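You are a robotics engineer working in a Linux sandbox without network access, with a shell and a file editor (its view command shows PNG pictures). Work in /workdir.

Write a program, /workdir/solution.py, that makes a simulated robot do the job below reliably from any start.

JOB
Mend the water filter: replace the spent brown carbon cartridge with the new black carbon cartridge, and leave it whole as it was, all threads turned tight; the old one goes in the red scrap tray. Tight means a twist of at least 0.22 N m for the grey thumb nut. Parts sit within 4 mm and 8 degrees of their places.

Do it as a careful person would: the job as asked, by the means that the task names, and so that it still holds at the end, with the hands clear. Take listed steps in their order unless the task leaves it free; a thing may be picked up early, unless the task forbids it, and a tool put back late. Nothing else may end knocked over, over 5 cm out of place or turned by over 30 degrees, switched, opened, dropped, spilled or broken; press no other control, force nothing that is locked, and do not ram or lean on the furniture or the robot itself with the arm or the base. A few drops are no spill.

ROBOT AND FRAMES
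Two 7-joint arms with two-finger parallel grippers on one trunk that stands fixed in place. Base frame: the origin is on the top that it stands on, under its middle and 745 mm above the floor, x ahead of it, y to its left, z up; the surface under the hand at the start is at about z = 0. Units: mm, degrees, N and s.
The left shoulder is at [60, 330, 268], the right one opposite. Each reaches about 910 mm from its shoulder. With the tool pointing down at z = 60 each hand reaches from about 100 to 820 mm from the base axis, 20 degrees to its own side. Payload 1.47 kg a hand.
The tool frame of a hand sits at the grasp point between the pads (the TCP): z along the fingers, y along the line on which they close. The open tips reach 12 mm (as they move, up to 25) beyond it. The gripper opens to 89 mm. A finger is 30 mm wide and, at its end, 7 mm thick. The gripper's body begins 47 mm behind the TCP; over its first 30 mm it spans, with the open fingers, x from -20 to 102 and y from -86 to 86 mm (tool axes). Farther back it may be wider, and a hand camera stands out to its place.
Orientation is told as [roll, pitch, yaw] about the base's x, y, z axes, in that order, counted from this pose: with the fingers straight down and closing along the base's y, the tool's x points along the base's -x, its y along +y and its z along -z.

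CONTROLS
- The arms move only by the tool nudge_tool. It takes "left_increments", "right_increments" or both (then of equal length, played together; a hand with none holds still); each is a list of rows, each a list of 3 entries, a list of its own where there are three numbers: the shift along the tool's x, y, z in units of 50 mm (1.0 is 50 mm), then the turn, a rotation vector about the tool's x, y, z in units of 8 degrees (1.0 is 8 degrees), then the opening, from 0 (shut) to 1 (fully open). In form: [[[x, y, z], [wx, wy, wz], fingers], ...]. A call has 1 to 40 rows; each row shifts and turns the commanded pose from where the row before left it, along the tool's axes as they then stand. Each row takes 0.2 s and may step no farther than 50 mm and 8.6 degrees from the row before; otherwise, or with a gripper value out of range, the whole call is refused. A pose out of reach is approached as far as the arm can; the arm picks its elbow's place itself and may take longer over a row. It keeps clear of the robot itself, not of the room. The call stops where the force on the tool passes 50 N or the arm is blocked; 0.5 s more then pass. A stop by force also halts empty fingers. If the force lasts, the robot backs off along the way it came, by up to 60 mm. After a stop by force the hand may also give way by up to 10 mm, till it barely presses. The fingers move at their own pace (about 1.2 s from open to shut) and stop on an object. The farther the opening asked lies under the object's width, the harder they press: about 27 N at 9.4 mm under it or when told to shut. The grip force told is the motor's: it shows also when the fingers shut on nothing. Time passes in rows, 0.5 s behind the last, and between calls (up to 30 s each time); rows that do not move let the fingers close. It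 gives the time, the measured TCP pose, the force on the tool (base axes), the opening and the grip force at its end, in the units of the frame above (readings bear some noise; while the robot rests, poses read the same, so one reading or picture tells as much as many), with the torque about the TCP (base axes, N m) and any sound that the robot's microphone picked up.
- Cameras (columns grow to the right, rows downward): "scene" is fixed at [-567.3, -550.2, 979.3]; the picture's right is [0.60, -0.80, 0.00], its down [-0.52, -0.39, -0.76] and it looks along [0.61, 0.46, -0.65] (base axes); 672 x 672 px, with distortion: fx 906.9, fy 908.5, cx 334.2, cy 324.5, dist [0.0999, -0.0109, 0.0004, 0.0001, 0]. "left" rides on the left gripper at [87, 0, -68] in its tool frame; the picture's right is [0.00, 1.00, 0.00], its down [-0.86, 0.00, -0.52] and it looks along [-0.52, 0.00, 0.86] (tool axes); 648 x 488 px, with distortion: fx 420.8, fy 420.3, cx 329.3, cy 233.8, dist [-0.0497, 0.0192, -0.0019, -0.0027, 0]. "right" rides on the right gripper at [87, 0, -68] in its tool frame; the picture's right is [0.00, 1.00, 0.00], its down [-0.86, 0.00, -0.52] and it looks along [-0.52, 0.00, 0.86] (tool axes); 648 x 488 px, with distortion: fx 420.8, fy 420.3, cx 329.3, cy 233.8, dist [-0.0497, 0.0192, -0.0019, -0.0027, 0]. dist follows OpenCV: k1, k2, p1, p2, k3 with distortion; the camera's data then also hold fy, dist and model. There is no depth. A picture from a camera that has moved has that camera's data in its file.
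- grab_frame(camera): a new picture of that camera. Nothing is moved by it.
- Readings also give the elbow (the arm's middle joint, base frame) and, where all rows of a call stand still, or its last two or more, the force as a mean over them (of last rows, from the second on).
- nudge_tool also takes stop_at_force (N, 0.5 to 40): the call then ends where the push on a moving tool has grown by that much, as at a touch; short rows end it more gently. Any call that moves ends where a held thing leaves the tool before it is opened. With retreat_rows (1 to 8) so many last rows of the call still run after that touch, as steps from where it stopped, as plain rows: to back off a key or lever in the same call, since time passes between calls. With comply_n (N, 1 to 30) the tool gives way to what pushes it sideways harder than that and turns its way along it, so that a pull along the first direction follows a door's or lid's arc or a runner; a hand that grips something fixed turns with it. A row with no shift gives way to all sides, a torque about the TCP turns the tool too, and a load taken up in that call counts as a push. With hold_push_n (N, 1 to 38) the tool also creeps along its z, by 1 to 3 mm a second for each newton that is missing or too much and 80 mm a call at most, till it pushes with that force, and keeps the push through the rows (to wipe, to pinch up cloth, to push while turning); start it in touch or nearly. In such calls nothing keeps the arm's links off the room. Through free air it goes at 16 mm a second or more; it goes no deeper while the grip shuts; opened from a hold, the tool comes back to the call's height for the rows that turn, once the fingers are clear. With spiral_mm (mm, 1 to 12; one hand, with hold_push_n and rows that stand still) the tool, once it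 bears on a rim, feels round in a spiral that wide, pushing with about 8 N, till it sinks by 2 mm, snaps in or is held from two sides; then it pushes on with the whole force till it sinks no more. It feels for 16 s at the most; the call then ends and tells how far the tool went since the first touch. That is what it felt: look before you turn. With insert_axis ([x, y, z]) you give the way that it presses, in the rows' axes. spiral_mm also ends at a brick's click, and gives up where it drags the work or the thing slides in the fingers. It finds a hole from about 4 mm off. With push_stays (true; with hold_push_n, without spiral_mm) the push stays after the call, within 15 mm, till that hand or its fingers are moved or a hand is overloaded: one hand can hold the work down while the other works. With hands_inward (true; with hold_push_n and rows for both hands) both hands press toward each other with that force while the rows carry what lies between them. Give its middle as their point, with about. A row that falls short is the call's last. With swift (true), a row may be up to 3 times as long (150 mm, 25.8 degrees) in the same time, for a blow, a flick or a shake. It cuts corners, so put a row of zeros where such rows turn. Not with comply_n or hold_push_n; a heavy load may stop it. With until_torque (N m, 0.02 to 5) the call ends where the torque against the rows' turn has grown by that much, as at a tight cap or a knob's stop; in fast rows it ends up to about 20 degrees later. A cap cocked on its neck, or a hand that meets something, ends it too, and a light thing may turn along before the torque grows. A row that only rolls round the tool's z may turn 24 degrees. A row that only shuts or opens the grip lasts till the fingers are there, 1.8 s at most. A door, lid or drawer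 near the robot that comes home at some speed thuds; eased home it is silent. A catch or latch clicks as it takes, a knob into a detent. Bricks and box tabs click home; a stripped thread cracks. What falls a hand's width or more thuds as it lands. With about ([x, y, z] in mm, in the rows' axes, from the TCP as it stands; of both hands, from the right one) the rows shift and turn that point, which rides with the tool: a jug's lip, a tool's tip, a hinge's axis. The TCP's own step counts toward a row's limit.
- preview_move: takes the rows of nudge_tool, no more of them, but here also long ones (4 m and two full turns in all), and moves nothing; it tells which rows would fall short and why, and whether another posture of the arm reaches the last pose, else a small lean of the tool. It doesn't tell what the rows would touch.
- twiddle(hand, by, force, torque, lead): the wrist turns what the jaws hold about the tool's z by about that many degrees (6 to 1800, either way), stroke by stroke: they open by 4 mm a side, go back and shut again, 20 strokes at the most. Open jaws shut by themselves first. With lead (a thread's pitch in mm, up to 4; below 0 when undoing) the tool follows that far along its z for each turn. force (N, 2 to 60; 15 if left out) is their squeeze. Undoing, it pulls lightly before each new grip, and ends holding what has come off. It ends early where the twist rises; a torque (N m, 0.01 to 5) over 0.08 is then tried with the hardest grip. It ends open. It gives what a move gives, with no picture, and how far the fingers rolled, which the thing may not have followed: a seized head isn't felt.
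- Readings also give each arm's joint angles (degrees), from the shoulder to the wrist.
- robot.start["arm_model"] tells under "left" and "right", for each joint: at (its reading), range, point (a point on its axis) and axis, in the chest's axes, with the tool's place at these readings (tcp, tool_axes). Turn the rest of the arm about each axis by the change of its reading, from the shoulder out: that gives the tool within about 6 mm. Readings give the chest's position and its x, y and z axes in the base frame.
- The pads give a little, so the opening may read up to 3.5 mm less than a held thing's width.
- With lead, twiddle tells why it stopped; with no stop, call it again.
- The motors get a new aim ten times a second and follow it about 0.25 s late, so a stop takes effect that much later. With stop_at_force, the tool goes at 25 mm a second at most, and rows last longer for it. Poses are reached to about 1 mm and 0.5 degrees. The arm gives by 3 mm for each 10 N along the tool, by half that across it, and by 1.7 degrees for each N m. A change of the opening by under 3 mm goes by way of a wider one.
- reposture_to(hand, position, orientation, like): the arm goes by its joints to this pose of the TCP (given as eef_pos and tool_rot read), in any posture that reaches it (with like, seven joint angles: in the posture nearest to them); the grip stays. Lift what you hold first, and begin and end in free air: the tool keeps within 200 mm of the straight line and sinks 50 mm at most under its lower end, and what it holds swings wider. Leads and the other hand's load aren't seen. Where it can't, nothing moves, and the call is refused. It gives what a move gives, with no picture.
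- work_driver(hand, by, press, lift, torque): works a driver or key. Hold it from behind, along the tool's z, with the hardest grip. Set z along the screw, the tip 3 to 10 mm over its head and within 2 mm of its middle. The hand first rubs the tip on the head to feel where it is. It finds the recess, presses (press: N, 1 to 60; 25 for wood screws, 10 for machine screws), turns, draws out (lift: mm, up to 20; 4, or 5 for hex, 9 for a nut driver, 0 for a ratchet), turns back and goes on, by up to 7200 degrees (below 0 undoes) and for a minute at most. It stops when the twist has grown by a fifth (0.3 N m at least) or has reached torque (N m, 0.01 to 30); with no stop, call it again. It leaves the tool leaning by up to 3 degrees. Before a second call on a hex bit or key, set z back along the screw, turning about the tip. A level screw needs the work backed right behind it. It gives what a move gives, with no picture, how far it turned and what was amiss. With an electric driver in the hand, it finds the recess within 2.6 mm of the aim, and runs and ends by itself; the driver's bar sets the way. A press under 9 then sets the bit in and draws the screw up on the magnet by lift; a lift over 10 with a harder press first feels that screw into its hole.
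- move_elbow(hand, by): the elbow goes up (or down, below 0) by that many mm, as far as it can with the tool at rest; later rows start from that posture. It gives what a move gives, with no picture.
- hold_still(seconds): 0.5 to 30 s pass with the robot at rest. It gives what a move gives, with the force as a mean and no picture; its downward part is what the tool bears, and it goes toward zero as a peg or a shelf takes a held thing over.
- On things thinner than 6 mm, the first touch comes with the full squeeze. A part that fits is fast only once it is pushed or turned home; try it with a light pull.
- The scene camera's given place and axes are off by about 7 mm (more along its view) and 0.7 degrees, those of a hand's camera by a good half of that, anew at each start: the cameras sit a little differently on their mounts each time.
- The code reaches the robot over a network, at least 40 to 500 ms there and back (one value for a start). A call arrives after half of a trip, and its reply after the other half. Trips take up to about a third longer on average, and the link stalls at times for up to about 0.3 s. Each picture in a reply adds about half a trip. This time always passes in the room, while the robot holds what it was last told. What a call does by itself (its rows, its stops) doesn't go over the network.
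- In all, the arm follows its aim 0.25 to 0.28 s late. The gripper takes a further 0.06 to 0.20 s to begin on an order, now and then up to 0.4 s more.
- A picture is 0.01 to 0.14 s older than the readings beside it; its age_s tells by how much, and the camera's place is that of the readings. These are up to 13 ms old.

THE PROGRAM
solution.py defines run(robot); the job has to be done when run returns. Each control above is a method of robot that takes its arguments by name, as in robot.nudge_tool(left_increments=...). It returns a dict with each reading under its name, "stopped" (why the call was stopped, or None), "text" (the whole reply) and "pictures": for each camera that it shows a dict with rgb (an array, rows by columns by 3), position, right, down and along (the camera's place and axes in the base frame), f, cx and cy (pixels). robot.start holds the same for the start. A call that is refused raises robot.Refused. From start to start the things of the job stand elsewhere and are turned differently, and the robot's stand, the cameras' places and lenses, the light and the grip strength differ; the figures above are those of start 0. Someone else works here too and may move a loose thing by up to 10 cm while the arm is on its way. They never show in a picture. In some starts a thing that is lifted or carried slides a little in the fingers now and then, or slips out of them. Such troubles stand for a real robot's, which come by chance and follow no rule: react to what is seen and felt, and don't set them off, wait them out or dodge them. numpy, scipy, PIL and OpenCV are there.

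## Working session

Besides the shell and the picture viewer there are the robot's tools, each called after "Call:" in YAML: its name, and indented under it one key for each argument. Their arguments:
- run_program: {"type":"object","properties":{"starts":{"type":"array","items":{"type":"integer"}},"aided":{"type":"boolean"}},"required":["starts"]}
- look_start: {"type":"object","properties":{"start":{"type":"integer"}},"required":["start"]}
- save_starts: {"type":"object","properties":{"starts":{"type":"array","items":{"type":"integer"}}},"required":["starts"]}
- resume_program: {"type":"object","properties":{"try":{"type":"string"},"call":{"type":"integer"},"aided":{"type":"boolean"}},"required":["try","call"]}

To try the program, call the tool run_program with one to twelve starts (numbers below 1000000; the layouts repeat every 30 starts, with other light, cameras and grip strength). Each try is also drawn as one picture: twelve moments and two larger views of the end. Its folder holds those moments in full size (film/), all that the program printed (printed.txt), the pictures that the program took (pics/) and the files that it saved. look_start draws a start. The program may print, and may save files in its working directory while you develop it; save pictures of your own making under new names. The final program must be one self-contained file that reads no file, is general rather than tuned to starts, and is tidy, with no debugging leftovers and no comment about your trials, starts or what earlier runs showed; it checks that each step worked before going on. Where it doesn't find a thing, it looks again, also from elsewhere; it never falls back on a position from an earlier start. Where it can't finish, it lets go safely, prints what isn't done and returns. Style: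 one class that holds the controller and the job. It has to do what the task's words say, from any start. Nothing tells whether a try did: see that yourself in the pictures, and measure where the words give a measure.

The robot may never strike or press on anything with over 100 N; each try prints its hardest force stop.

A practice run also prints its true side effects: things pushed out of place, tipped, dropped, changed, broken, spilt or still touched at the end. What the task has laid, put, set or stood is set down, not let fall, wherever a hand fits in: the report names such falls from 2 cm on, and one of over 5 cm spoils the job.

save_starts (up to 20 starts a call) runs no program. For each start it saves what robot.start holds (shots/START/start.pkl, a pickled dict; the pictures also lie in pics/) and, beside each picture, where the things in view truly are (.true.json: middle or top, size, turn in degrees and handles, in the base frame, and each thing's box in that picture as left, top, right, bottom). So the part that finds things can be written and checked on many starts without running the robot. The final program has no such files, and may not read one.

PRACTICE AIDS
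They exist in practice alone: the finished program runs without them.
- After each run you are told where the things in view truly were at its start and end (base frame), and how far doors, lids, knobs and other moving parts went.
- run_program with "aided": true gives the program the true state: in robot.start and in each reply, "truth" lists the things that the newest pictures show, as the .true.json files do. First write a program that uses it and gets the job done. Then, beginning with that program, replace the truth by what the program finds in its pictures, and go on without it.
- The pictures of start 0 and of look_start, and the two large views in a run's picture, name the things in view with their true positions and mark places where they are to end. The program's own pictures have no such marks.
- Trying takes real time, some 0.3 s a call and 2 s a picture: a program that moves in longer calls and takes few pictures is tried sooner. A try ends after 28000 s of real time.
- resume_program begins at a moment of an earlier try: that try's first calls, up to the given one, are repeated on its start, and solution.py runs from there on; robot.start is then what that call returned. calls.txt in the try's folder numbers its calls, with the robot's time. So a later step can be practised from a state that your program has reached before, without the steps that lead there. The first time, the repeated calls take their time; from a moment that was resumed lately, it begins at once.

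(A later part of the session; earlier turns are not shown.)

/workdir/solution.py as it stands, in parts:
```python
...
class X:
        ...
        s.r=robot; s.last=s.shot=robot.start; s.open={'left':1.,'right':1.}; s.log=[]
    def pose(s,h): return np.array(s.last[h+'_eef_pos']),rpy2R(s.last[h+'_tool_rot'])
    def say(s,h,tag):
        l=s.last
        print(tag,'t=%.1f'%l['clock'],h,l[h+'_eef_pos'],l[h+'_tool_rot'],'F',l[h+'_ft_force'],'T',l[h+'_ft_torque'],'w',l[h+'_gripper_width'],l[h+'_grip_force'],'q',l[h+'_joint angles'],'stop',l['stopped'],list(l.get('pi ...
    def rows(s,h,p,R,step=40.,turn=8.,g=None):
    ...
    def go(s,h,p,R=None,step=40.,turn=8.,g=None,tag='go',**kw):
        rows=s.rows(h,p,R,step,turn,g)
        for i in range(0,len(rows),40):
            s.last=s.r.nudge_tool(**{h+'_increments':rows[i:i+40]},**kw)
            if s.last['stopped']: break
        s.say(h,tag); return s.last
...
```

```bash
cd /workdir; cat $(ls -d runs/*|tail -1)/printed.txt | cut -c1-400 | head -40
```

```text
go t=3.0 left [300.1, 348.7, 350.5] [0.0, 0.0, 0.0] F [-0.5, 0.5, 0.4] T [-0.05, 0.0, 0.01] w 88.8 0.1 q [32.0, -51.1, -20.5, 133.6, -15.9, 95.5, -162.7] stop None []
real 2.948186159133911
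rep t=6.2 right [300.4, -180.6, 329.7] [0.1, 0.0, -135.1] F [0.4, 1.2, 0.4] T [0.01, -0.01, -0.02] w 88.9 0.0 q [31.5, -38.5, 0.3, 133.6, 0.1, 84.8, -13.2] stop None []
   >> 
real 3.4321582317352295
{'stopped': None, 'text': "right hand would fall short: row 1, 2 (row 1: the arm would meet the robot's body; short by 54.0 mm and 26.0 degrees; no clear posture reaches the last pose from here; it does with the tool turned by [-21.0, -17.0, -12.0] degrees about the base axes)", 'right hand would fall short': "row 1, 2 (row 1: the arm would meet the robot's body; short by 54.0 mm and 26.0 degrees;
(21, -159) 35 -90 right hand would fall short: row 1, 2 (row 1: the arm would meet the robot's body; short by 54.0 mm and 26.0 degrees; no clear posture reaches the last pose from here; it does with the tool turned by [-21.0, -17.0, -12.0] degrees about the base axes)
(21, -159) 35 -60 right hand would fall short: row 1, 2 (row 1: the arm would meet the robot's body; short by 18.0 mm and 7.0 degrees; no clear posture reaches the last pose from here; it does with the tool turned by [-14.0, 2.0, 6.0] degrees about the base axes)
(21, -159) 35 -30 right hand would fall short: row 2 (row 2: joint 2, 4 at its end (1 is at the shoulder); short by 91.0 mm and 0.0 degrees; another posture of the arm reaches the last pose)
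(21, -159) 35 0 every row is in reach
(21, -159) 35 30 every row is in reach
(21, -159) 35 60 every row is in reach
(21, -159) 35 90 right hand would fall short: row 2 (row 2: the arm would meet the robot's body; short by 5.0 mm and 0.0 degrees; no clear posture reaches the last pose from here; it does with the tool turned by [0.0, 12.0, -9.0] degrees about the base axes)
(21, -159) 35 120 right hand would fall short: row 1, 2 (row 1: the arm would meet the robot's body; short by 4.0 mm and 1.0 degrees; no clear posture reaches the last pose from here; it does with the tool turned by [5.0, 13.0, -6.0] degrees about the base axes)
(21, -159) 35 150 every row is in reach
(21, -159) 35 180 every row is in reach
(21, -159) 0 -90 right hand would fall short: row 2 (row 2: the arm would meet the robot's body; short by 50.0 mm and 0.0 degrees; another posture of the arm reaches the last pose)
(21, -159) 0 -60 every row is in reach
(21, -159) 0 -30 every row is in reach
(21, -159) 0 0 every row is in reach
(21, -159) 0 30 every row is in reach
(21, -159) 0 60 every row is in reach
(21, -159) 0 90 every row is in reach
(21, -159) 0 120 every row is in reach
(21, -159) 0 150 every row is in reach
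(21, -159) 0 180 every row is in reach
(78, -227) 35 -90 right hand would fall short: row 1, 2 (row 1: the arm would meet the robot's body; short by 54.0 mm and 31.0 degrees; no clear posture reaches the last pose from here)
(78, -227) 35 -60 right hand would fall short: row 1, 2 (row 1: the arm would meet the robot's body; short by 55.0 mm and 25.0 degrees; no clear posture reaches the last pose from here)
(78, -227) 35 -30 right hand would fall short: row 1, 2 (row 1: the arm would meet the robot's body; short by 40.0 mm and 13.0 degrees; no clear posture reaches the last pose from here)
(78, -227) 35 0 right hand would fall short: row 1, 2 (row 1: the arm would meet the robot's body; short by 41.0 mm and 10.0 degrees; no clear posture reaches the last pose from here)
(78, -227) 35 30 right hand would fall short: row 1, 2 (row 1: the arm would meet the robot's body; short by 12.0 mm and 2.0 degrees; no clear posture reaches the last pose from here)
(78, -227) 35 60 every row is in reach
(78, -227) 35 90 every row is in reach
(78, -227) 35 120 right hand would fall short: row 2 (row 2: the arm would meet the robot's body; short by 190.0 mm and 0.0 degrees; no clear posture reaches the last pose from here; it does with the tool turned by [-12.0, 21.0, -17.0] degrees about the base axes)
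(78, -227) 35 150 right hand would fall short: row 1, 2 (row 1: the arm would meet the robot's body; short by 43.0 mm and 20.0 degrees; no clear posture reaches the last pose from here)
(78, -227) 35 180 right hand would fall short: row 1, 2 (row 1: the arm would meet the robot's body; short by 50.0 mm and 29.0 degrees; no clear posture reaches the last pose from here)
(21, -151) 35 -90 right hand would fall short: row 1, 2 (row 1: the arm would meet the robot's body; short by 48.0 mm and 23.0 degrees; no clear posture reaches the last pose from here; it does with the tool turned by [-30.0, 0.0, 0.0] degrees about the base axes)
(21, -151) 35 -60 right hand would fall short: row 1, 2 (row 1: the arm would meet the robot's body; short by 8.0 mm and 3.0 degrees; no clear posture reaches the last pose from here; it does with the tool turned by [-26.0, -15.0, 0.0] degrees about the base axes)
(21, -151) 35 -30 right hand would fall short: row 2 (row 2: joint 2, 4 at its end (1 is at the shoulder); short by 143.0 mm and 0.0 degrees; another posture of the arm reaches the last pose)
(21, -151) 35 0 every row is in reach
```

```bash
cd /workdir; cat > exp/head.py <<'EOF'
import numpy as np, pickle, time
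from scipy.spatial.transform import Rotation as Rot
R0=np.diag([-1.,1.,-1.]); Z=np.array([0,0,1.])
def rpy2R(r): return Rot.from_euler('xyz',r,degrees=True).as_matrix()@R0
def R2rpy(R): return Rot.from_matrix(R@R0).as_euler('xyz',degrees=True)
def u(a): return np.array([np.cos(np.radians(a)),np.sin(np.radians(a)),0])
def toolR(az,tilt=0.):
    return Rot.from_euler('z',az,degrees=True).as_matrix()@Rot.from_euler('y',tilt,degrees=True).as_matrix()@np.diag([1.,-1.,-1.])
class X:
    def __init__(s,robot):
        s.r=robot; s.last=s.shot=robot.start; s.open={h:(1. if s.last[h+'_grip_force']<5 else max(0,s.last[h+'_gripper_width']-12)/89) for h in ('left','right')}
        s.cmd={h:s.pose(h) for h in ('left','right')}; s.t0=time.time(); s.h='right'
    def pose(s,h): return np.array(s.last[h+'_eef_pos']),rpy2R(s.last[h+'_tool_rot'])
    def say(s,tag):
        l=s.last; h=s.h; p,R=s.pose(h)
        e=Rot.from_matrix(R@s.cmd[h][1].T).as_rotvec(degrees=True)
        skip=('left','right','chest','clock')
        ex=' | '.join(t[:110] for t in l['text'].split('\n') if not t.startswith(skip))
        print('%s t=%.1f/%.0f'%(tag,l['clock'],time.time()-s.t0),l[h+'_eef_pos'],'e',np.round(p-s.cmd[h][0],1),np.round(e,1),'F',l[h+'_ft_force'],'T',l[h+'_ft_torque'],'w',l[h+'_gripper_width'],l[h+'_grip_force'],'q',np.round(l[h+'_joint angles']).astype(int),ex)
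    def rows(s,p,R,step,turn):
        p0,Ra=s.cmd[s.h]
        rv=Rot.from_matrix(Ra.T@R).as_rotvec(degrees=True)
        n=int(max(1,np.ceil(np.linalg.norm(p-p0)/step),np.ceil(np.linalg.norm(rv)/turn)))
        out=[]
        for i in range(n):
            Ri=Ra@Rot.from_rotvec(rv*i/n,degrees=True).as_matrix()
            out.append([(Ri.T@(p-p0)/n/50).tolist(),(rv/n/8).tolist(),s.open[s.h]])
        return out
    def play(s,rows,**kw):
        s.last=s.r.nudge_tool(**{s.h+'_increments':rows},**kw); return s.last
    def go(s,p,R=None,step=45.,turn=8.4,w=None,tag='go',**kw):
        h=s.h; p=np.array(p,float); p0=s.cmd[h][0]
        if R is None: R=s.cmd[h][1]
        if w is not None: s.open[h]=w/89
        rows=s.rows(p,R,step,turn)
        for i in range(0,len(rows),40):
            if s.play(rows[i:i+40],**kw)['stopped']: break
        s.cmd[h]=(p,R)
        if s.last['stopped']:
            d=(p-p0)/max(1e-6,np.linalg.norm(p-p0)); s.cmd[h]=(p0+d*np.dot(s.pose(h)[0]-p0,d),R)
        s.say(tag); return s.last
    def rel(s,d,**kw): return s.go(s.cmd[s.h][0]+np.array(d),**kw)
    def settle(s,p,tol=0.4,n=2):
        for k in range(n):
            e=np.array(p)-s.pose(s.h)[0]
            if np.abs(e).max()<tol: break
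            s.rel(e,tag=' fix')
    def grip(s,w,n=1):
        s.open[s.h]=w/89.
        s.play([[[0,0,0],[0,0,0],s.open[s.h]]]*n); s.say('grip')
    def roll(s,deg,dz=0,per=24.,tag='roll',**kw):
        n=int(np.ceil(abs(deg)/per)); p,R=s.cmd[s.h]
        s.play([[[0,0,dz/n/50],[0,0,deg/n/8],s.open[s.h]]]*n,**kw)
        if s.last['stopped']:
            Rm=s.pose(s.h)[1]; done=Rot.from_matrix(R.T@Rm).as_rotvec(degrees=True)[2]
            if done*deg<-20*abs(deg): done+=360*np.sign(deg)
            dz*=done/deg; deg=done
        s.cmd[s.h]=(p+R[:,2]*dz,R@Rot.from_euler('z',deg,degrees=True).as_matrix()); s.say(tag); return deg
    def rep(s,p,R,like=None):
        kw={} if like is None else {'like':like}
        s.last=s.r.reposture_to(hand=s.h,position=list(map(float,p)),orientation=R2rpy(R).tolist(),**kw); s.cmd[s.h]=(np.array(p,float),R); s.say('rep')
    def pic(s,c=None):
        c=c or s.h; s.shot=s.r.grab_frame(camera=c); return s.shot['pictures'][c]
    def tr(s,*names,cam=None):
        s.pic(cam); out=None
        for t in s.shot.get('truth',[]):
            if any(n in t['name'] for n in names):
                print('   truth',t['name'],t.get('centre'),t.get('yaw'),t.get('tilt'))
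                if names[0] in t['name']: out=np.array(t['centre'])
        return out
    def j7(s): return s.last[s.h+'_joint angles'][6]
EOF
cat > exp/e5.py <<'EOF'
def run(robot):
    x=X(robot)
    F=np.array([205.2,-39.2,0])
    x.h='left'; x.rep([250,560,350],toolR(130)); x.h='right'
    R=toolR(135)
    def take(P,z,R,wo,wg,up,names):
        x.go(P+Z*up,R,w=wo); x.go(P+Z*(z+15)); x.go(P+Z*z,step=8); x.settle(P+Z*z); x.grip(wg)
    def park(P,z,R,wo,up,names):
        x.go(P+Z*up,R); x.go(P+Z*(z+10)); x.go(P+Z*(z-6),stop_at_force=3,tag='touch'); x.grip(wo); x.tr(*names); x.go(P+Z*up)
    take(F,198.5,R,40,10,260,())
    x.rel([0,0,12],step=3,tag='pull'); x.go(F+Z*250)
    park(np.array([300.,50,0]),26.5,R,40,250,['cap'])
    x.go(F+Z*250,R,w=50); x.roll(150-x.j7())
    x.go(F+Z*183,step=20); x.settle(F+Z*183)
    total=0
    for k in range(9):
        x.grip(25)
        if k==0:
            for j in range(4): total+=x.roll(-4,tag='loosen')
        try: total+=x.roll(-150-x.j7(),dz=-1.04)
        except robot.Refused as e:
            print('refused',e); x.rel([0,0,.5]); total+=x.roll(-150-x.j7()); x.rel([0,0,.5])
        print('total',total)
        if k in (0,5): x.tr('nut','base')
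        if total<-1900:
            x.rel([0,0,2.5],tag='try'); 
            if x.last['right_ft_force'][2]>-2.5: break
            x.rel([0,0,-2.5])
        x.grip(48); x.roll(150-x.j7())
    x.tr('nut','base')
    x.rel([0,0,25],step=8); x.go(F+Z*250); x.roll(60)
    park(np.array([345.,-160,0]),26.5,toolR(180),50,250,['nut'])
    take(F,167.5,R,50,15,250,()); x.tr('housing')
    x.rel([0,0,20],step=5); x.go(F+Z*335,step=25); x.last=robot.hold_still(seconds=1); x.say('weigh'); x.tr('housing')
    park(np.array([480.,-330,0]),135.5,R,50,335,['housing'])
    x.go(F+Z*260,R,w=72); x.tr('white','orange','brown','base')
    T=toolR(120,35); o=u(120)*3
    take(F+o,104+6+26.3,T,72,44,260,()); x.tr('white')
    x.go(F+o+Z*235,step=15); x.tr('white')
    park(np.array([370.,-300,0]),32.3,T,72,240,['white'])
    take(F+o,92+1.5+26.3,T,72,44,240,()); x.tr('orange')
    x.go(F+o+Z*235,step=15); x.tr('orange')
    park(np.array([200.,90,0]),27.8,T,72,240,['orange'])
    take(F+o,62+6+26.3,T,72,44,240,()); x.tr('brown')
    x.go(F+o+Z*235,step=15); x.tr('brown')
    park(np.array([261.,190,0]),36.3,toolR(100,35),72,240,['brown'])
    x.tr('blue','base',cam='scene')
EOF
cat exp/head.py exp/e5.py > solution.py
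```

```text
(no output)
```

Call:
run_program:
  starts: [1]
  aided: true

```text
start 1: the program ran to its end; ended at 191 s after 133 calls; force stops 2, the hardest at 75 N; side effects: none; picture: runs/008_start1/film.png
truly, at the start (base frame, mm): water filter base middle [216.0, -37.0, 91.0], turned -78.0 degrees; blue mineral cartridge middle [205.0, -39.0, 47.0], turned -78.0 degrees; new black carbon cartridge middle [232.0, -242.0, 19.0], turned 91.0 degrees; orange spacer disc middle [205.0, -39.0, 98.0], turned -78.0 degrees; white pleated cartridge middle [205.0, -39.0, 119.0], turned -78.0 degrees; clear filter housing middle [205.0, -39.0, 94.0], turned -78.0 degrees; grey thumb nut middle [205.0, -39.0, 163.0], turned -78.0 degrees; yellow end cap middle [205.0, -39.0, 180.0], turned -78.0 degrees; spent brown carbon cartridge middle [205.0, -39.0, 77.0], turned -78.0 degrees; water filter leaflet middle [469.0, 9.0, 133.0], turned -87.0 degrees; green tray middle [232.0, -242.0, 6.0], turned -89.0 degrees; red scrap tray middle [261.0, 190.0, 6.0], turned -90.0 degrees
truly, at the end (base frame, mm): water filter base middle [209.0, 27.0, 91.0], turned -115.0 degrees; blue mineral cartridge middle [198.0, 31.0, 47.0], turned -114.0 degrees; new black carbon cartridge middle [232.0, -242.0, 19.0], turned 91.0 degrees; orange spacer disc middle [198.0, 31.0, 98.0], turned -114.0 degrees; white pleated cartridge middle [370.0, -288.0, 15.0], turned -74.0 degrees; clear filter housing middle [476.0, -333.0, 62.0], turned -78.0 degrees; grey thumb nut middle [341.0, -164.0, 7.0], turned -48.0 degrees; yellow end cap middle [295.0, 46.0, 8.0], turned -78.0 degrees; spent brown carbon cartridge middle [198.0, 31.0, 77.0], turned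 -114.0 degrees; water filter leaflet middle [469.0, 9.0, 133.0], turned -87.0 degrees; green tray middle [232.0, -242.0, 6.0], turned -89.0 degrees; red scrap tray middle [261.0, 190.0, 6.0], turned -90.0 degrees
.6  -11.5] [2.5 1.7 1.2] F [0.3, 0.6, -0.1] T [0.0, 0.01, 0.02] w 71.6 0.0 q [ 41 -18  30 162 -19  56 -39] stops so far: 1, the hardest at 50 N
 fix t=177.7/382 [199.6, -38.0, 100.0] e [   1.3 -124.    -5.8] [2.7 1.3 1.5] F [-3.0, -4.9, 1.5] T [0.42, -0.26, 0.19] w 71.6 0.0 q [ 42   3  37 138 -25  67 -27] stops so far: 1, the hardest at 50 N
 fix t=178.5/385 [202.9, -35.6, 96.2] e [   0.5 -123.    -3.9] [3.9 1.  1.7] F [-3.1, -4.6, 1.3] T [0.1, -0.01, -0.01] w 71.6 0.1 q [ 41   3  37 138 -26  65 -26] stops so far: 1, the hardest at 50 N
grip t=179.9/389 [203.5, -35.2, 95.4] e [   1.1 -122.6   -4.7] [3.7 1.  1.9] F [-4.5, -5.4, 5.0] T [0.76, -0.29, 0.39] w 43.4 0.0 q [ 41   3  37 138 -26  65 -26] stops so far: 1, the hardest at 50 N
   truth spent brown carbon cartridge [206.0, 41.0, 82.0] -106.0 6
go t=183.4/396 [212.4, -167.6, 223.4] e [   8.7 -131.   -11.6] [2.5 1.6 1.2] F [0.1, -0.3, 0.0] T [-0.01, 0.01, -0.03] w 43.4 0.1 q [ 45 -39  24 151 -13  82 -56] stops so far: 1, the hardest at 50 N
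   truth spent brown carbon cartridge [203.0, 33.0, 77.0] -107.0 0
go t=185.0/399 [238.8, -56.7, 229.2] e [ -22.2 -246.7  -10.8] [ 2.7  1.4 11.4] F [-0.2, -0.2, -0.8] T [-0.02, 0.01, 0.0] w 43.4 0.1 q [ 37 -10  32 126 -16  86 -39] stops so far: 1, the hardest at 50 N
go t=186.5/401 [251.5, -39.3, 120.3] e [  -9.5 -229.3    0. ] [ 5.8  0.1 10. ] F [1.1, 0.4, 2.0] T [0.05, 0.12, -0.06] w 46.0 0.1 q [ 36   3  33 133 -23  68 -27] stops so far: 2, the hardest at 75 N | stopped in row 5 (right hand): the force on the tool passed its limit at 75 N (the readings are from after the
touch t=188.2/405 [250.8, -41.5, 104.2] e [ -10.2 -231.5    0. ] [ 4.5 -0.1 10.1] F [1.2, 0.5, -0.2] T [0.01, 0.04, -0.02] w 43.9 0.1 q [ 36   6  33 133 -25  68 -25] stops so far: 2, the hardest at 75 N | stopped in row 1 (right hand): the force on the tool changed by as much as was asked; the commanded pose now l
grip t=189.6/408 [250.7, -41.6, 104.4] e [-1.030e+01 -2.316e+02  2.000e-01] [ 4.5 -0.1 10.1] F [1.9, -2.5, 1.3] T [0.34, 0.22, -0.01] w 72.0 0.0 q [ 36   6  33 133 -25  68 -25] stops so far: 2, the hardest at 75 N
   truth spent brown carbon cartridge [198.0, 31.0, 77.0] -114.0 0
go t=191.2/412 [251.4, -50.0, 216.4] e [  -9.6 -240.   -23.6] [ 3.9 -0.4 10.2] F [0.0, -0.3, 0.3] T [0.0, 0.03, 0.02] w 72.0 0.2 q [ 36  -8  33 127 -18  83 -36] stops so far: 2, the hardest at 75 N
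   truth water filter base [209.0, 27.0, 91.0] -115.0 0
   truth blue mineral cartridge [198.0, 31.0, 47.0] -114.0 0
```

```bash
cd /workdir; cat $(ls -d runs/*|tail -1)/printed.txt | tr -s ' ' | sed 's/, /,/g' | cut -c1-230 | head -75
```

```text
rep t=4.2/4 [249.7,560.3,349.4] e [-0.3 0.3 -0.6] [-0.1 -0.2 0. ] F [-1.4,-0.1,0.1] T [0.04,0.01,0.05] w 88.8 0.0 q [-129 -61 41 124 37 105 35] 
go t=6.3/6 [204.1,-41.5,258.7] e [-1.1 -2.3 -1.3] [ 0. 0.1 -0.3] F [0.2,-0.1,-0.5] T [-0.01,0.01,0.01] w 40.0 0.0 q [ 60 -30 3 140 2 70 -73] 
go t=7.4/8 [205.1,-39.6,213.7] e [-0.1 -0.4 0.2] [ 0.1 0.2 -0.2] F [0.8,-0.2,-0.2] T [-0.01,0.0,0.0] w 40.0 0.0 q [ 60 -28 4 146 2 62 -73] 
go t=8.4/8 [205.1,-39.7,198.8] e [-0.1 -0.5 0.3] [ 0.1 0.1 -0.2] F [0.4,-0.3,0.2] T [0.0,0.0,-0.02] w 40.0 0.0 q [ 60 -27 4 148 2 59 -73] 
 fix t=9.2/9 [205.1,-39.8,198.9] e [-0.2 -1.1 0.7] [ 0.1 0.1 -0.2] F [-0.4,-0.7,-0.4] T [0.02,-0.03,0.0] w 40.0 0.0 q [ 60 -27 4 148 2 59 -73] 
 fix t=10.1/10 [205.6,-38.9,197.8] e [ 0.2 -0.8 0. ] [ 0.1 0.1 -0.2] F [0.3,0.8,-0.5] T [-0.01,0.01,0.0] w 40.0 0.0 q [ 60 -27 4 147 2 59 -73] 
grip t=11.5/13 [205.3,-39.2,197.8] e [-0.1 -1.1 0. ] [ 0.1 0.2 -0.2] F [-1.7,-1.5,0.0] T [-0.07,-0.01,0.02] w 21.9 28.4 q [ 60 -27 4 147 2 59 -73] 
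pull t=12.9/18 [205.4,-38.2,209.7] e [ 0. -0.1 -0.1] [ 0.2 0.1 -0.2] F [0.6,0.5,0.4] T [0.03,0.02,-0.01] w 21.9 27.5 q [ 59 -28 4 146 2 61 -73] heard: pop
go t=13.8/20 [205.1,-39.3,251.2] e [-0.1 -0.1 1.2] [ 0.1 0.1 -0.2] F [-0.8,0.1,0.1] T [-0.03,0.02,0.01] w 21.9 28.4 q [ 59 -30 4 141 2 69 -73] 
go t=15.2/22 [295.6,48.1,250.1] e [-4.4 -1.9 0.1] [ 0.1 0.1 -0.2] F [0.2,-0.3,-0.1] T [0.0,0.01,0.0] w 21.9 27.9 q [ 57 -5 1 119 0 66 -77] 
go t=16.8/24 [295.0,46.6,38.3] e [-5. -3.4 1.8] [ 0.2 0.2 -0.2] F [0.6,-1.0,0.3] T [-0.06,-0.03,-0.01] w 21.9 28.6 q [ 58 15 0 134 1 31 -78] 
touch t=18.3/28 [295.3,45.7,25.6] e [-4.7 -4.3 0. ] [ 0.1 0.1 -0.2] F [0.8,-0.2,0.9] T [0.0,0.01,0.01] w 21.9 27.4 q [ 58 16 0 134 0 29 -77] stopped in row 1 (right hand): the force on the tool changed by as much as was asked; the
grip t=19.6/29 [295.2,45.7,25.5] e [-4.8 -4.3 -0.1] [ 0.1 0.1 -0.2] F [-0.8,-0.3,-0.1] T [0.02,0.01,-0.02] w 39.9 0.1 q [ 58 16 0 134 0 29 -77] 
 truth yellow end cap [295.0,46.0,8.0] -78.0 0
go t=21.4/32 [293.5,44.1,247.4] e [-6.5 -5.9 -2.6] [ 0.2 0.1 -0.2] F [-0.3,-1.2,-0.2] T [0.05,-0.01,0.01] w 39.9 0.0 q [ 56 -6 2 121 0 66 -77] 
go t=22.8/33 [202.4,-44.8,245.2] e [-2.8 -5.6 -4.8] [ 0.3 -0. -0.2] F [0.0,-1.5,0.2] T [-0.01,0.0,0.02] w 49.9 0.1 q [ 60 -31 3 142 2 68 -73] 
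roll t=25.4/36 [199.7,-43.7,249.4] e [-5.5 -4.5 -0.6] [ 0. -0.1 -0.3] F [0.7,-0.5,-0.2] T [0.0,0.0,0.02] w 49.9 0.1 q [ 12 -43 42 140 28 77 126] 
go t=26.8/38 [200.1,-43.3,180.2] e [-5.1 -4.1 -2.8] [-0.1 -0. -0. ] F [0.5,0.4,-0.5] T [0.01,-0.01,0.0] w 49.9 0.0 q [ 12 -40 48 149 32 65 125] 
 fix t=27.7/39 [205.0,-39.8,183.8] e [-5.3 -4.7 -2. ] [ 0. -0.1 -0. ] F [0.0,-0.2,-0.2] T [0.03,0.01,0.01] w 49.9 0.0 q [ 11 -39 48 148 31 64 125] 
 fix t=28.5/39 [205.6,-39.0,182.9] e [-4.9 -4.5 -2.1] [ 0. -0.1 -0. ] F [-0.1,0.6,-0.4] T [-0.01,0.0,0.0] w 49.9 0.0 q [ 10 -39 48 147 31 64 125] 
grip t=29.9/44 [205.3,-39.1,182.8] e [-5.2 -4.6 -2.2] [ 0. 0. -0.] F [-1.1,1.0,0.0] T [-0.04,0.24,-0.03] w 37.4 27.6 q [ 10 -39 48 147 31 64 125] 
loosen t=30.8/47 [205.3,-39.1,182.8] e [-5.2 -4.6 -2.2] [-0.1 0.1 -0.2] F [1.4,1.4,-0.2] T [-0.11,0.26,-0.02] w 37.4 27.9 q [ 11 -38 48 147 30 64 122] 
loosen t=31.8/52 [205.2,-39.1,182.8] e [-5.3 -4.6 -2.2] [-0. 0.1 -0.1] F [1.1,2.1,-1.0] T [-0.03,0.17,-0.06] w 37.4 27.8 q [ 12 -38 47 148 30 64 118] 
loosen t=32.6/56 [205.2,-39.1,182.9] e [-5.3 -4.6 -2.1] [-0.1 -0. 0.1] F [-2.1,-2.4,3.3] T [0.09,-0.19,-0.05] w 37.4 28.0 q [ 13 -37 46 148 29 63 114] 
loosen t=33.5/61 [205.2,-39.2,182.9] e [-5.3 -4.7 -2.1] [-0.1 0.1 -0.1] F [-2.0,-3.1,1.9] T [0.1,-0.18,0.0] w 37.4 28.3 q [ 14 -37 46 148 29 63 111] 
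roll t=36.4/79 [205.4,-39.4,183.7] e [-5.1 -4.9 -2.3] [ 0. -0.2 0.1] F [2.4,-0.1,-1.5] T [0.21,-0.02,-0.08] w 37.4 28.2 q [ 64 -26 -1 149 0 56 -126] 
total -277.2
 truth water filter base [216.0,-37.0,91.0] -78.0 0
 truth grey thumb nut [205.0,-39.0,164.0] -159.0 0
grip t=37.8/86 [204.6,-38.9,184.7] e [-5.9 -4.4 -1.3] [ 0. -0.1 -0.1] F [-0.1,0.8,1.1] T [0.01,-0.01,0.0] w 48.3 0.0 q [ 64 -26 0 149 0 57 -125] 
roll t=41.0/89 [205.2,-38.5,184.3] e [-5.3 -4. -1.7] [-0. 0.1 -0.3] F [-0.1,0.3,1.0] T [-0.02,0.01,-0.03] w 48.3 0.0 q [ 11 -38 48 147 31 64 124] 
grip t=42.4/94 [205.2,-38.5,184.4] e [-5.3 -4. -1.6] [-0. 0.2 -0.1] F [-0.9,-0.4,0.4] T [0.04,0.0,-0.03] w 36.9 27.6 q [ 11 -38 48 147 31 64 124] 
roll t=45.5/114 [206.1,-39.4,185.2] e [-4.4 -4.9 -1.9] [ 0. -0.2 0.1] F [2.0,-2.6,0.1] T [-0.07,0.02,-0.03] w 36.9 28.3 q [ 64 -26 0 149 0 57 -124] 
total -550.8
grip t=46.7/118 [205.2,-39.6,185.6] e [-5.3 -5.1 -1.5] [0.2 0.2 0.1] F [1.2,0.9,0.3] T [0.03,0.0,-0.01] w 47.7 0.1 q [ 64 -26 -1 149 0 57 -124] 
roll t=49.7/121 [205.2,-38.8,185.7] e [-5.3 -4.3 -1.4] [ 0.1 -0.2 -0. ] F [-0.2,0.5,-0.3] T [-0.01,0.0,0.01] w 47.7 0.0 q [ 11 -39 48 147 31 65 124] 
grip t=51.2/126 [205.3,-38.8,185.9] e [-5.2 -4.3 -1.2] [ 0.1 -0.2 0.1] F [-0.4,-0.6,1.2] T [0.0,0.0,-0.05] w 37.6 28.1 q [ 11 -39 48 147 31 65 124] 
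roll t=54.2/140 [206.1,-39.3,186.9] e [-4.4 -4.8 -1.2] [-0.2 -0. 0.3] F [1.4,-1.2,0.6] T [-0.01,-0.03,-0.05] w 37.6 28.1 q [ 64 -26 0 148 0 57 -124] 
total -824.5999999999999
grip t=55.4/143 [205.0,-38.8,187.1] e [-5.5 -4.3 -1. ] [-0.2 -0. 0.1] F [-0.2,0.3,-0.8] T [0.01,-0.01,0.0] w 47.5 0.1 q [ 64 -26 0 149 0 57 -123] 
roll t=58.5/147 [204.9,-39.7,187.1] e [-5.6 -5.2 -1. ] [-0.1 -0. 0. ] F [-0.5,-0.7,-0.4] T [-0.03,-0.01,0.03] w 47.5 0.0 q [ 11 -39 48 147 31 65 124] 
grip t=59.7/151 [205.3,-39.9,187.4] e [-5.2 -5.4 -0.7] [-0.1 -0. 0.1] F [0.7,-0.9,-0.1] T [0.0,0.0,0.0] w 37.7 27.9 q [ 11 -39 47 147 31 65 123] 
roll t=62.7/164 [204.9,-39.5,188.4] e [-5.6 -5. -0.8] [-0. 0.1 0.4] F [-2.9,0.4,-0.1] T [0.0,0.01,0.01] w 37.7 28.2 q [ 64 -26 -1 149 0 58 -124] 
total -1098.0
grip t=63.8/167 [206.0,-39.8,188.1] e [-4.5 -5.3 -1.1] [-0. 0.1 0. ] F [0.3,0.4,0.6] T [0.02,-0.03,-0.01] w 47.6 0.0 q [ 64 -26 -1 149 0 58 -124] 
roll t=66.8/169 [205.3,-39.5,187.7] e [-5.2 -5. -1.5] [ 0. 0. -0.1] F [-0.1,0.2,-0.9] T [-0.01,-0.01,0.02] w 47.6 0.0 q [ 11 -39 48 147 31 65 124] 
grip t=68.2/172 [205.5,-39.4,187.9] e [-5. -4.9 -1.3] [ 0. -0.1 0. ] F [0.4,0.1,0.8] T [0.0,0.01,-0.03] w 38.0 27.6 q [ 11 -39 48 147 31 65 124] 
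roll t=71.3/185 [205.3,-39.5,188.9] e [-5.2 -5. -1.3] [-0. 0.1 0.3] F [-0.6,0.1,0.0] T [-0.04,0.0,-0.01] w 38.0 27.6 q [ 64 -26 -1 148 0 58 -124] 
total -1371.6
grip t=72.3/187 [205.5,-39.3,189.1] e [-5. -4.8 -1.1] [-0. 0.1 0.3] F [-0.6,0.4,-0.1] T [0.01,-0.02,0.0] w 48.1 0.1 q [ 64 -26 -1 148 0 58 -124] 
roll t=75.3/189 [204.6,-39.4,189.6] e [-5.9 -4.9 -0.6] [ 0. -0.1 -0.1] F [0.4,-0.5,-1.0] T [-0.03,0.03,0.01] w 48.1 0.0 q [ 12 -39 47 147 30 65 125] 
grip t=76.7/193 [205.2,-39.4,189.6] e [-5.3 -4.9 -0.6] [ 0. -0.1 0. ] F [4.1,0.8,-0.3] T [0.01,-0.04,0.01] w 37.9 28.3 q [ 12 -39 47 147 30 65 124] 
roll t=79.8/205 [205.3,-39.3,190.4] e [-5.2 -4.8 -0.8] [-0. 0.1 0.1] F [0.6,-0.9,0.3] T [-0.01,0.0,-0.04] w 37.9 27.9 q [ 65 -26 -2 148 -1 58 -124] 
total -1646.0
 truth water filter base [216.0,-37.0,91.0] -78.0 0
 truth grey thumb nut [205.0,-39.0,169.0] 130.0 0
grip t=81.0/208 [205.3,-39.3,190.3] e [-5.2 -4.8 -0.9] [-0. 0.1 0.1] F [0.1,0.5,-0.1] T [0.0,0.03,0.05] w 47.9 0.1 q [ 65 -26 -1 148 -1 58 -124] 
roll t=84.0/212 [204.8,-39.3,190.5] e [-5.7 -4.8 -0.7] [ 0.1 0. -0.1] F [0.0,-0.6,-1.0] T [-0.01,0.0,0.02] w 47.9 0.1 q [ 11 -39 47 147 30 66 124] 
grip t=85.5/215 [205.3,-39.2,190.8] e [-5.2 -4.7 -0.4] [ 0.1 -0.1 -0. ] F [0.3,-0.1,0.7] T [0.03,0.0,-0.01] w 37.5 28.1 q [ 11 -39 47 147 30 65 124] 
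roll t=88.5/228 [205.5,-39.3,191.6] e [-5. -4.8 -0.7] [-0.1 -0.2 0.3] F [2.4,-0.8,0.0] T [-0.05,-0.01,-0.06] w 37.5 28.0 q [ 64 -26 -1 148 -1 58 -124] 
total -1919.5
try t=89.3/231 [205.4,-39.3,191.6] e [-5.1 -4.8 -3.2] [-0.2 -0.2 0.3] F [4.0,1.4,-4.0] T [-0.02,-0.07,-0.04] w 37.5 28.2 q [ 64 -26 -1 148 -1 58 -124] 
go t=90.2/234 [205.5,-39.3,191.6] e [-5. -4.8 -0.7] [-0.2 -0.2 0.3] F [0.8,-2.4,2.9] T [-0.13,-0.03,0.04] w 37.5 28.4 q [ 64 -26 -1 148 -1 58 -124] 
grip t=91.4/236 [205.2,-39.2,191.1] e [-5.3 -4.7 -1.2] [-0. 0.2 0.2] F [0.6,-0.5,1.0] T [-0.01,0.03,0.0] w 47.5 0.0 q [ 64 -26 -1 148 0 58 -124] 
roll t=94.5/239 [205.5,-39.7,191.7] e [-5. -5.2 -0.6] [ 0. -0.2 -0.1] F [0.3,0.1,0.1] T [0.01,0.01,-0.01] w 47.5 0.0 q [ 12 -39 46 147 30 65 125] 
grip t=95.9/243 [205.3,-39.7,191.4] e [-5.2 -5.2 -0.9] [ 0. -0.2 0.1] F [0.3,0.1,0.2] T [-0.01,-0.01,-0.02] w 36.9 28.1 q [ 12 -39 46 147 30 65 124] 
roll t=98.9/254 [205.2,-39.0,192.8] e [-5.3 -4.5 -0.5] [ 0. -0.1 0.2] F [-0.1,0.3,0.5] T [-0.01,0.0,0.03] w 36.9 27.7 q [ 66 -26 -2 148 -1 58 -124] 
total -2194.0
try t=99.8/257 [205.0,-38.8,195.3] e [-5.5 -4.3 -0.5] [ 0.1 -0.1 0. ] F [0.4,0.0,-0.2] T [0.01,-0.03,0.0] w 36.9 27.9 q [ 65 -27 -2 148 -1 59 -124] 
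 truth water filter base [216.0,-37.0,91.0] -78.0 0
 truth grey thumb nut [206.0,-39.0,173.0] -41.0 0
go t=101.4/263 [206.1,-39.6,220.2] e [-4.4 -5.1 -0.6] [ 0. -0.1 0. ] F [0.3,-0.4,-0.1] T [0.01,0.0,0.0] w 36.9 27.7 q [ 65 -28 -2 145 -1 63 -124] 
go t=102.2/265 [200.0,-44.9,249.5] e [-5.2 -5.7 -0.5] [ 0. -0.1 0.1] F [-0.1,-0.6,0.1] T [-0.01,0.0,-0.01] w 36.9 27.9 q [ 65 -31 -1 142 -1 69 -124] 
roll t=103.5/266 [200.4,-44.3,249.2] e [-4.8 -5.1 -0.8] [-0.1 0. 0.3] F [-0.2,1.2,0.9] T [0.0,0.01,-0.03] w 36.9 28.1 q [ 53 -31 9 142 5 69 -69] 
go t=105.5/269 [341.0,-164.4,248.4] e [-4. -4.4 -1.6] [-0.3 -0.1 0.3] F [-0.2,0.7,-0.3] T [0.03,0.02,0.0] w 36.9 27.8 q [ 54 -31 -19 140 -11 70 -140] 
```

```bash
cd /workdir; cat runs/008_start1/printed.txt | tr -s ' ' | sed 's/, /,/g' | cut -c1-260 | sed -n '76,140p'
```

```text
go t=107.2/273 [341.3,-164.2,35.7] e [-3.7 -4.2 -0.8] [-0. 0.1 0.1] F [-0.2,0.6,0.0] T [-0.02,0.01,0.01] w 36.9 28.5 q [ 57 -3 -27 158 -3 24 -148] 
touch t=108.4/275 [341.2,-164.2,28.8] e [-3.8 -4.2 0. ] [-0. 0.1 0.1] F [-0.1,-1.0,0.5] T [0.0,0.0,0.04] w 36.9 28.0 q [ 57 -1 -26 158 -1 23 -149] stopped in row 1 (right hand): the force on the tool changed by as much as was asked; the commanded pose now l
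grip t=109.7/276 [341.1,-164.3,28.8] e [-3.9 -4.3 0. ] [-0. 0.1 0.1] F [0.0,0.4,-0.4] T [-0.03,0.0,0.04] w 50.3 0.0 q [ 57 -1 -26 158 -1 23 -149] 
 truth grey thumb nut [341.0,-164.0,7.0] -48.0 0
go t=111.5/279 [338.4,-163.6,251.8] e [-6.6 -3.6 1.8] [ 0.1 -0.1 0.1] F [-0.2,1.0,0.1] T [-0.03,0.0,0.0] w 50.3 0.1 q [ 53 -32 -19 140 -10 70 -140] 
go t=113.3/281 [197.6,-44.4,249.5] e [-7.6 -5.2 -0.5] [-0.1 0. -0. ] F [0.7,0.3,1.0] T [-0.04,-0.01,0.01] w 50.3 0.1 q [ 53 -31 9 142 5 70 -76] 
go t=114.4/282 [198.7,-45.7,183.1] e [-6.5 -6.5 0.6] [-0.1 0.2 0.2] F [0.2,0.1,-0.6] T [0.01,-0.02,-0.02] w 50.3 0.1 q [ 53 -28 10 150 6 57 -76] 
go t=115.4/283 [199.0,-44.6,167.4] e [-6.2 -5.4 -0.1] [-0. 0.1 0.2] F [-0.3,0.6,0.0] T [-0.03,-0.02,-0.01] w 50.3 0.0 q [ 53 -26 10 152 6 54 -76] 
 fix t=116.2/284 [205.9,-39.3,166.1] e [-5.5 -5.5 -1.5] [-0. 0.1 0.2] F [-0.7,-0.1,-0.5] T [-0.01,-0.01,0.02] w 50.3 0.1 q [ 53 -24 10 151 5 53 -76] 
 fix t=117.1/284 [205.8,-39.2,168.2] e [-4.9 -5.5 -0.8] [-0. 0.1 0.2] F [-0.3,-0.2,-0.5] T [0.01,0.01,0.0] w 50.3 0.1 q [ 53 -24 10 151 5 54 -76] 
grip t=118.7/287 [205.7,-39.3,168.1] e [-5. -5.6 -0.9] [-0. 0.1 0.2] F [-1.1,0.0,0.3] T [0.0,-0.01,0.0] w 30.0 27.7 q [ 53 -24 10 151 5 54 -76] 
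 truth clear filter housing [206.0,-39.0,94.0] -78.0 0
go t=120.3/293 [204.9,-39.2,189.0] e [-5.8 -5.5 0. ] [-0. 0.1 0.2] F [-0.1,0.4,-1.3] T [0.03,0.04,0.0] w 30.0 28.5 q [ 53 -26 10 148 5 58 -76] 
go t=122.2/296 [199.7,-43.3,334.1] e [-5.5 -4.1 -0.9] [-0. 0.1 0.2] F [-0.4,-0.4,-0.9] T [-0.02,0.03,0.0] w 30.0 28.4 q [ 53 -32 8 128 4 83 -76] 
weigh t=123.8/298 [199.4,-43.6,334.2] e [-5.8 -4.4 -0.8] [-0. 0.1 0.2] F [0.8,0.0,-1.5] T [0.0,-0.05,0.05] w 30.0 28.1 q [ 53 -32 8 128 4 83 -76] 
 truth clear filter housing [199.0,-44.0,260.0] -78.0 0
go t=127.2/303 [476.2,-332.8,334.3] e [-3.8 -2.8 -0.7] [-0. 0.1 0.2] F [0.0,0.1,-1.3] T [-0.02,-0.06,-0.01] w 30.0 28.3 q [ 39 -15 -34 112 -9 81 -128] 
go t=128.8/306 [475.6,-334.1,146.2] e [-4.4 -4.1 0.7] [0.1 0.1 0.1] F [0.5,0.0,-0.6] T [0.0,-0.01,0.03] w 30.0 27.5 q [ 41 -5 -41 136 -4 48 -132] 
touch t=130.3/307 [476.4,-333.2,136.2] e [-3.6 -3.2 0. ] [0. 0. 0.2] F [-0.3,0.3,0.5] T [0.03,-0.07,-0.02] w 30.0 28.2 q [ 41 -4 -41 136 -3 46 -133] stopped in row 1 (right hand): the force on the tool changed by as much as was asked; the commanded pose now l
grip t=132.2/309 [476.4,-334.4,136.1] e [-3.6 -4.4 -0.1] [0. 0. 0.2] F [0.2,0.3,0.1] T [0.02,0.04,-0.03] w 50.6 0.0 q [ 41 -4 -41 136 -3 46 -133] 
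 truth clear filter housing [476.0,-333.0,62.0] -78.0 0
go t=134.1/311 [475.2,-334.7,333.1] e [-4.8 -4.7 -1.9] [ 0.1 -0.1 0.2] F [0.3,0.6,0.1] T [0.02,0.02,0.03] w 50.6 0.1 q [ 39 -16 -34 113 -9 80 -128] 
go t=137.5/314 [200.2,-45.1,258.3] e [-5. -5.9 -1.7] [ 0.1 -0.1 0.2] F [-0.1,0.3,-0.1] T [-0.01,-0.01,0.03] w 72.5 0.1 q [ 54 -32 8 141 4 71 -76] 
 truth water filter base [216.0,-37.0,91.0] -78.0 0
 truth orange spacer disc [205.0,-39.0,98.0] -78.0 0
 truth white pleated cartridge [205.0,-39.0,119.0] -78.0 0
 truth spent brown carbon cartridge [205.0,-39.0,77.0] -78.0 0
go t=140.1/317 [197.4,-42.2,258.6] e [-6.3 -5.6 -1.4] [3.4 2.7 2.2] F [-0.5,0.2,0.3] T [-0.01,-0.03,0.03] w 72.5 0.0 q [ 50 -14 28 126 -15 89 -44] 
go t=141.3/319 [191.3,-36.6,150.7] e [-12.4 0. -0.6] [3.4 2.5 2.1] F [0.4,0.2,1.3] T [0.04,-0.07,0.01] w 72.5 1.1 q [ 49 -5 30 136 -19 73 -34] 
go t=142.3/322 [191.4,-34.8,135.9] e [-12.3 1.8 -0.4] [3.4 2.7 2.1] F [-0.9,-1.3,0.2] T [0.01,-0.01,0.01] w 72.5 0.1 q [ 49 -3 30 136 -20 71 -33] 
 fix t=143.2/324 [203.8,-36.3,136.0] e [-12.2 2.1 -0.7] [3.5 2.7 2.1] F [0.6,0.0,0.1] T [-0.04,-0.01,-0.03] w 72.5 0.1 q [ 48 -3 29 136 -21 70 -34] 
grip t=144.6/326 [203.9,-36.2,136.1] e [-12.1 2.2 -0.6] [3.5 2.7 2.1] F [0.6,-1.1,1.0] T [-0.01,0.02,-0.04] w 54.5 25.5 q [ 48 -3 29 136 -21 70 -34] 
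 truth white pleated cartridge [206.0,-39.0,119.0] -77.0 0
go t=146.8/333 [196.3,-42.0,234.2] e [-7.4 -5.4 -0.8] [3.5 2.7 2.1] F [0.3,-0.4,0.2] T [-0.01,0.01,-0.02] w 54.5 25.9 q [ 49 -13 29 129 -15 85 -42] 
 truth white pleated cartridge [198.0,-45.0,218.0] -77.0 0
go t=149.8/338 [369.8,-297.9,215.5] e [ -0.2 2.1 -24.5] [3.5 2.7 2.1] F [0.3,0.7,1.1] T [-0.01,-0.01,0.0] w 54.5 25.5 q [ 32 -36 -6 155 -38 64 -77] 
go t=151.5/342 [367.2,-284.8,27.2] e [ -2.8 15.2 -15.1] [3.3 2. 1.7] F [-3.1,-4.3,25.2] T [-0.14,-0.03,-0.12] w 54.1 25.5 q [ 24 -1 -4 160 -67 33 -39] 
touch t=152.5/344 [367.4,-284.5,27.3] e [-2.6 15.5 0. ] [3.5 2.2 1.7] F [0.6,-0.6,-0.5] T [0.04,0.02,-0.02] w 54.1 25.3 q [ 24 -1 -3 160 -67 33 -40] stopped in row 1 (right hand): the force on the tool changed by as much as was asked; the commanded pose now l
grip t=154.5/346 [367.0,-285.3,26.6] e [-3. 14.7 -0.7] [3.4 2.1 1.7] F [-0.2,0.3,0.0] T [0.01,-0.02,-0.02] w 72.4 0.0 q [ 24 -1 -4 160 -68 33 -39] 
 truth white pleated cartridge [370.0,-288.0,15.0] -74.0 0
go t=156.3/349 [374.1,-301.0,237.0] e [ 4.1 -1. -3. ] [3.6 2.1 1.9] F [-0.3,1.1,0.0] T [0.02,-0.01,0.04] w 72.4 0.0 q [ 30 -37 -4 152 -36 66 -80] 
go t=158.5/351 [205.7,-44.8,258.5] e [ 2. -8.2 18.5] [3.5 2. 1.8] F [0.1,0.0,0.5] T [-0.01,0.0,-0.05] w 72.4 0.0 q [ 44 -15 31 127 -15 88 -45] 
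go t=159.8/353 [201.7,-39.6,155.8] e [-2. -3. 21.] [3.3 2. 1.7] F [-0.9,-0.2,0.7] T [-0.02,0.04,-0.03] w 72.4 0.0 q [ 44 -6 34 136 -19 73 -35] 
go t=160.8/354 [200.7,-39.6,139.9] e [-3. -3. 20.1] [3.4 2.1 1.7] F [-0.6,0.8,0.3] T [-0.02,-0.01,-0.02] w 72.4 0.1 q [ 44 -4 34 137 -20 71 -34] 
 fix t=161.6/355 [203.6,-34.2,119.0] e [-3.1 -0.6 19.3] [3.4 2.1 1.7] F [-1.7,-0.3,-0.4] T [0.0,-0.03,-0.01] w 72.4 0.0 q [ 44 0 34 137 -23 68 -31] 
 fix t=162.5/355 [203.9,-36.8,119.5] e [-2.9 -0.8 19. ] [3.5 2. 1.8] F [0.0,0.7,-0.1] T [0.03,0.01,0.03] w 72.4 0.1 q [ 44 0 34 137 -22 68 -31] 
grip t=163.9/358 [203.8,-36.7,119.6] e [-3. -0.7 19.1] [3.5 2. 1.8] F [0.1,0.2,0.5] T [0.03,0.01,-0.02] w 54.8 26.9 q [ 44 -1 34 137 -22 68 -31] 
 truth orange spacer disc [205.0,-39.0,98.0] -77.0 0
go t=166.5/364 [206.8,-47.1,254.8] e [ 3.1 -10.5 19.8] [3.4 2.1 1.7] F [-0.2,0.6,-0.6] T [-0.01,0.0,0.02] w 54.8 26.4 q [ 44 -16 31 128 -15 87 -45] 
 truth orange spacer disc [208.0,-49.0,233.0] -77.0 3
go t=167.6/366 [206.8,-45.8,254.1] e [ 6.8 -135.8 14.1] [3.4 2.1 1.7] F [-0.2,0.2,-0.5] T [0.02,0.0,0.0] w 54.8 26.5 q [ 44 -15 31 127 -15 87 -45] 
go t=169.2/370 [203.2,-34.7,107.6] e [ 3.2 -124.7 0. ] [2.6 1.5 1.2] F [-1.3,-1.7,1.9] T [-0.11,0.11,-0.01] w 54.1 25.8 q [ 43 3 35 136 -24 68 -28] stops so far: 1,the hardest at 50 N | stopped in row 5 (right hand): the force on the tool passed its limit at 5
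touch t=170.2/372 [202.9,-34.6,107.5] e [ 2.9 -124.6 0. ] [2.5 1.6 1.2] F [-0.9,0.4,-0.7] T [-0.06,0.07,-0.01] w 54.1 25.6 q [ 43 3 35 136 -24 68 -28] stops so far: 1,the hardest at 50 N | stopped in row 1 (right hand): the force on the tool changed by as much
grip t=171.5/374 [203.0,-34.6,107.4] e [ 3.000e+00 -1.246e+02 -1.000e-01] [2.5 1.6 1.2] F [-0.4,0.3,0.4] T [0.01,0.06,0.0] w 71.6 0.1 q [ 43 3 35 136 -24 68 -28] stops so far: 1,the hardest at 50 N
 truth orange spacer disc [205.0,-39.0,98.0] -73.0 0
go t=172.9/376 [208.9,-40.9,235.1] e [ 8.9 -130.9 -4.9] [2.6 1.7 1.2] F [0.2,-1.1,-0.2] T [0.04,0.0,-0.01] w 71.6 0.1 q [ 43 -12 33 128 -16 85 -43] stops so far: 1,the hardest at 50 N
go t=174.2/377 [213.4,-166.4,229.2] e [ 9.7 -129.8 -10.8] [2.7 1.7 1.2] F [-0.2,-0.3,-0.6] T [0.02,0.0,0.01] w 71.6 0.0 q [ 46 -39 23 150 -13 83 -56] stops so far: 1,the hardest at 50 N
go t=175.4/378 [208.9,-159.5,99.1] e [ 5.2 -122.9 -10.2] [2.2 1.6 1. ] F [-0.2,1.2,0.3] T [0.01,0.01,0.02] w 71.6 0.1 q [ 42 -22 30 161 -17 60 -41] stops so far: 1,the hardest at 50 N
go t=176.4/378 [209.1,-159.2,82.8] e [ 5.4 -122.6 -11.5] [2.5 1.7 1.2] F [0.3,0.6,-0.1] T [0.0,0.01,0.02] w 71.6 0.0 q [ 41 -18 30 162 -19 56 -39] stops so far: 1,the hardest at 50 N
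 fix t=177.7/382 [199.6,-38.0,100.0] e [ 1.3 -124. -5.8] [2.7 1.3 1.5] F [-3.0,-4.9,1.5] T [0.42,-0.26,0.19] w 71.6 0.0 q [ 42 3 37 138 -25 67 -27] stops so far: 1,the hardest at 50 N
 fix t=178.5/385 [202.9,-35.6,96.2] e [ 0.5 -123. -3.9] [3.9 1. 1.7] F [-3.1,-4.6,1.3] T [0.1,-0.01,-0.01] w 71.6 0.1 q [ 41 3 37 138 -26 65 -26] stops so far: 1,the hardest at 50 N
grip t=179.9/389 [203.5,-35.2,95.4] e [ 1.1 -122.6 -4.7] [3.7 1. 1.9] F [-4.5,-5.4,5.0] T [0.76,-0.29,0.39] w 43.4 0.0 q [ 41 3 37 138 -26 65 -26] stops so far: 1,the hardest at 50 N
 truth spent brown carbon cartridge [206.0,41.0,82.0] -106.0 6
go t=183.4/396 [212.4,-167.6,223.4] e [ 8.7 -131. -11.6] [2.5 1.6 1.2] F [0.1,-0.3,0.0] T [-0.01,0.01,-0.03] w 43.4 0.1 q [ 45 -39 24 151 -13 82 -56] stops so far: 1,the hardest at 50 N
 truth spent brown carbon cartridge [203.0,33.0,77.0] -107.0 0
```

```bash
cd /workdir; grep -n -E " (10[123]\.[0-9]|13[47]\.[0-9]) s" runs/008_start1/calls.txt; python3 - <<'EOF'
s=open('exp/head.py').read()
s=s.replace("skip=('left','right','chest','clock')","skip=('left_','right_','chest','clock','right joints','left joints')")
s=s.replace("        s.say(tag); return s.last\n    def rel","        s.say(tag)\n        if np.linalg.norm(s.pose(h)[0]-s.cmd[h][0])>8: raise RuntimeError('short '+s.last['text'])\n        return s.last\n    def rel")
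open('exp/head.py','w').write(s)
EOF
cat > exp/e6.py <<'EOF'
def run(robot):
    x=X(robot)
    F=np.array([205.2,-39.2,0])
    x.go(F+Z*216); x.settle(F+Z*216); x.tr('nut','base')
    x.rel([0,0,-30],stop_at_force=3,tag='touch'); x.tr('nut','base')
    total=0
    for k in range(7):
        total+=x.roll(150-x.j7(),dz=0.95,until_torque=0.2); print('total',total)
        if k<2:
            x.rel([0,0,1.5],tag='try'); x.tr('nut','base'); x.rel([0,0,-1.5])
        x.grip(48); x.roll(-150-x.j7()); x.grip(25)
    x.tr('nut','base')
    for k in range(3):
        total+=x.roll(150-x.j7(),dz=0.95,per=7,until_torque=0.12,tag='slow'); print('total',total)
        x.tr('nut','base')
        if x.last['stopped']: break
        x.grip(48); x.roll(-150-x.j7()); x.grip(25)
    for k in range(8):
        x.roll(3,tag='step'); x.last=robot.hold_still(seconds=0.6); x.say('  still')
        if k%2: x.tr('nut','base')
    x.grip(48); x.tr('nut','base')
EOF
cat exp/head.py exp/e6.py > solution.py
```

```text
61:61 101.4 s nudge_tool
62:62 102.2 s nudge_tool
63:63 103.5 s nudge_tool
86:86 134.1 s nudge_tool
87:87 137.5 s nudge_tool
88:88 137.6 s grab_frame
```

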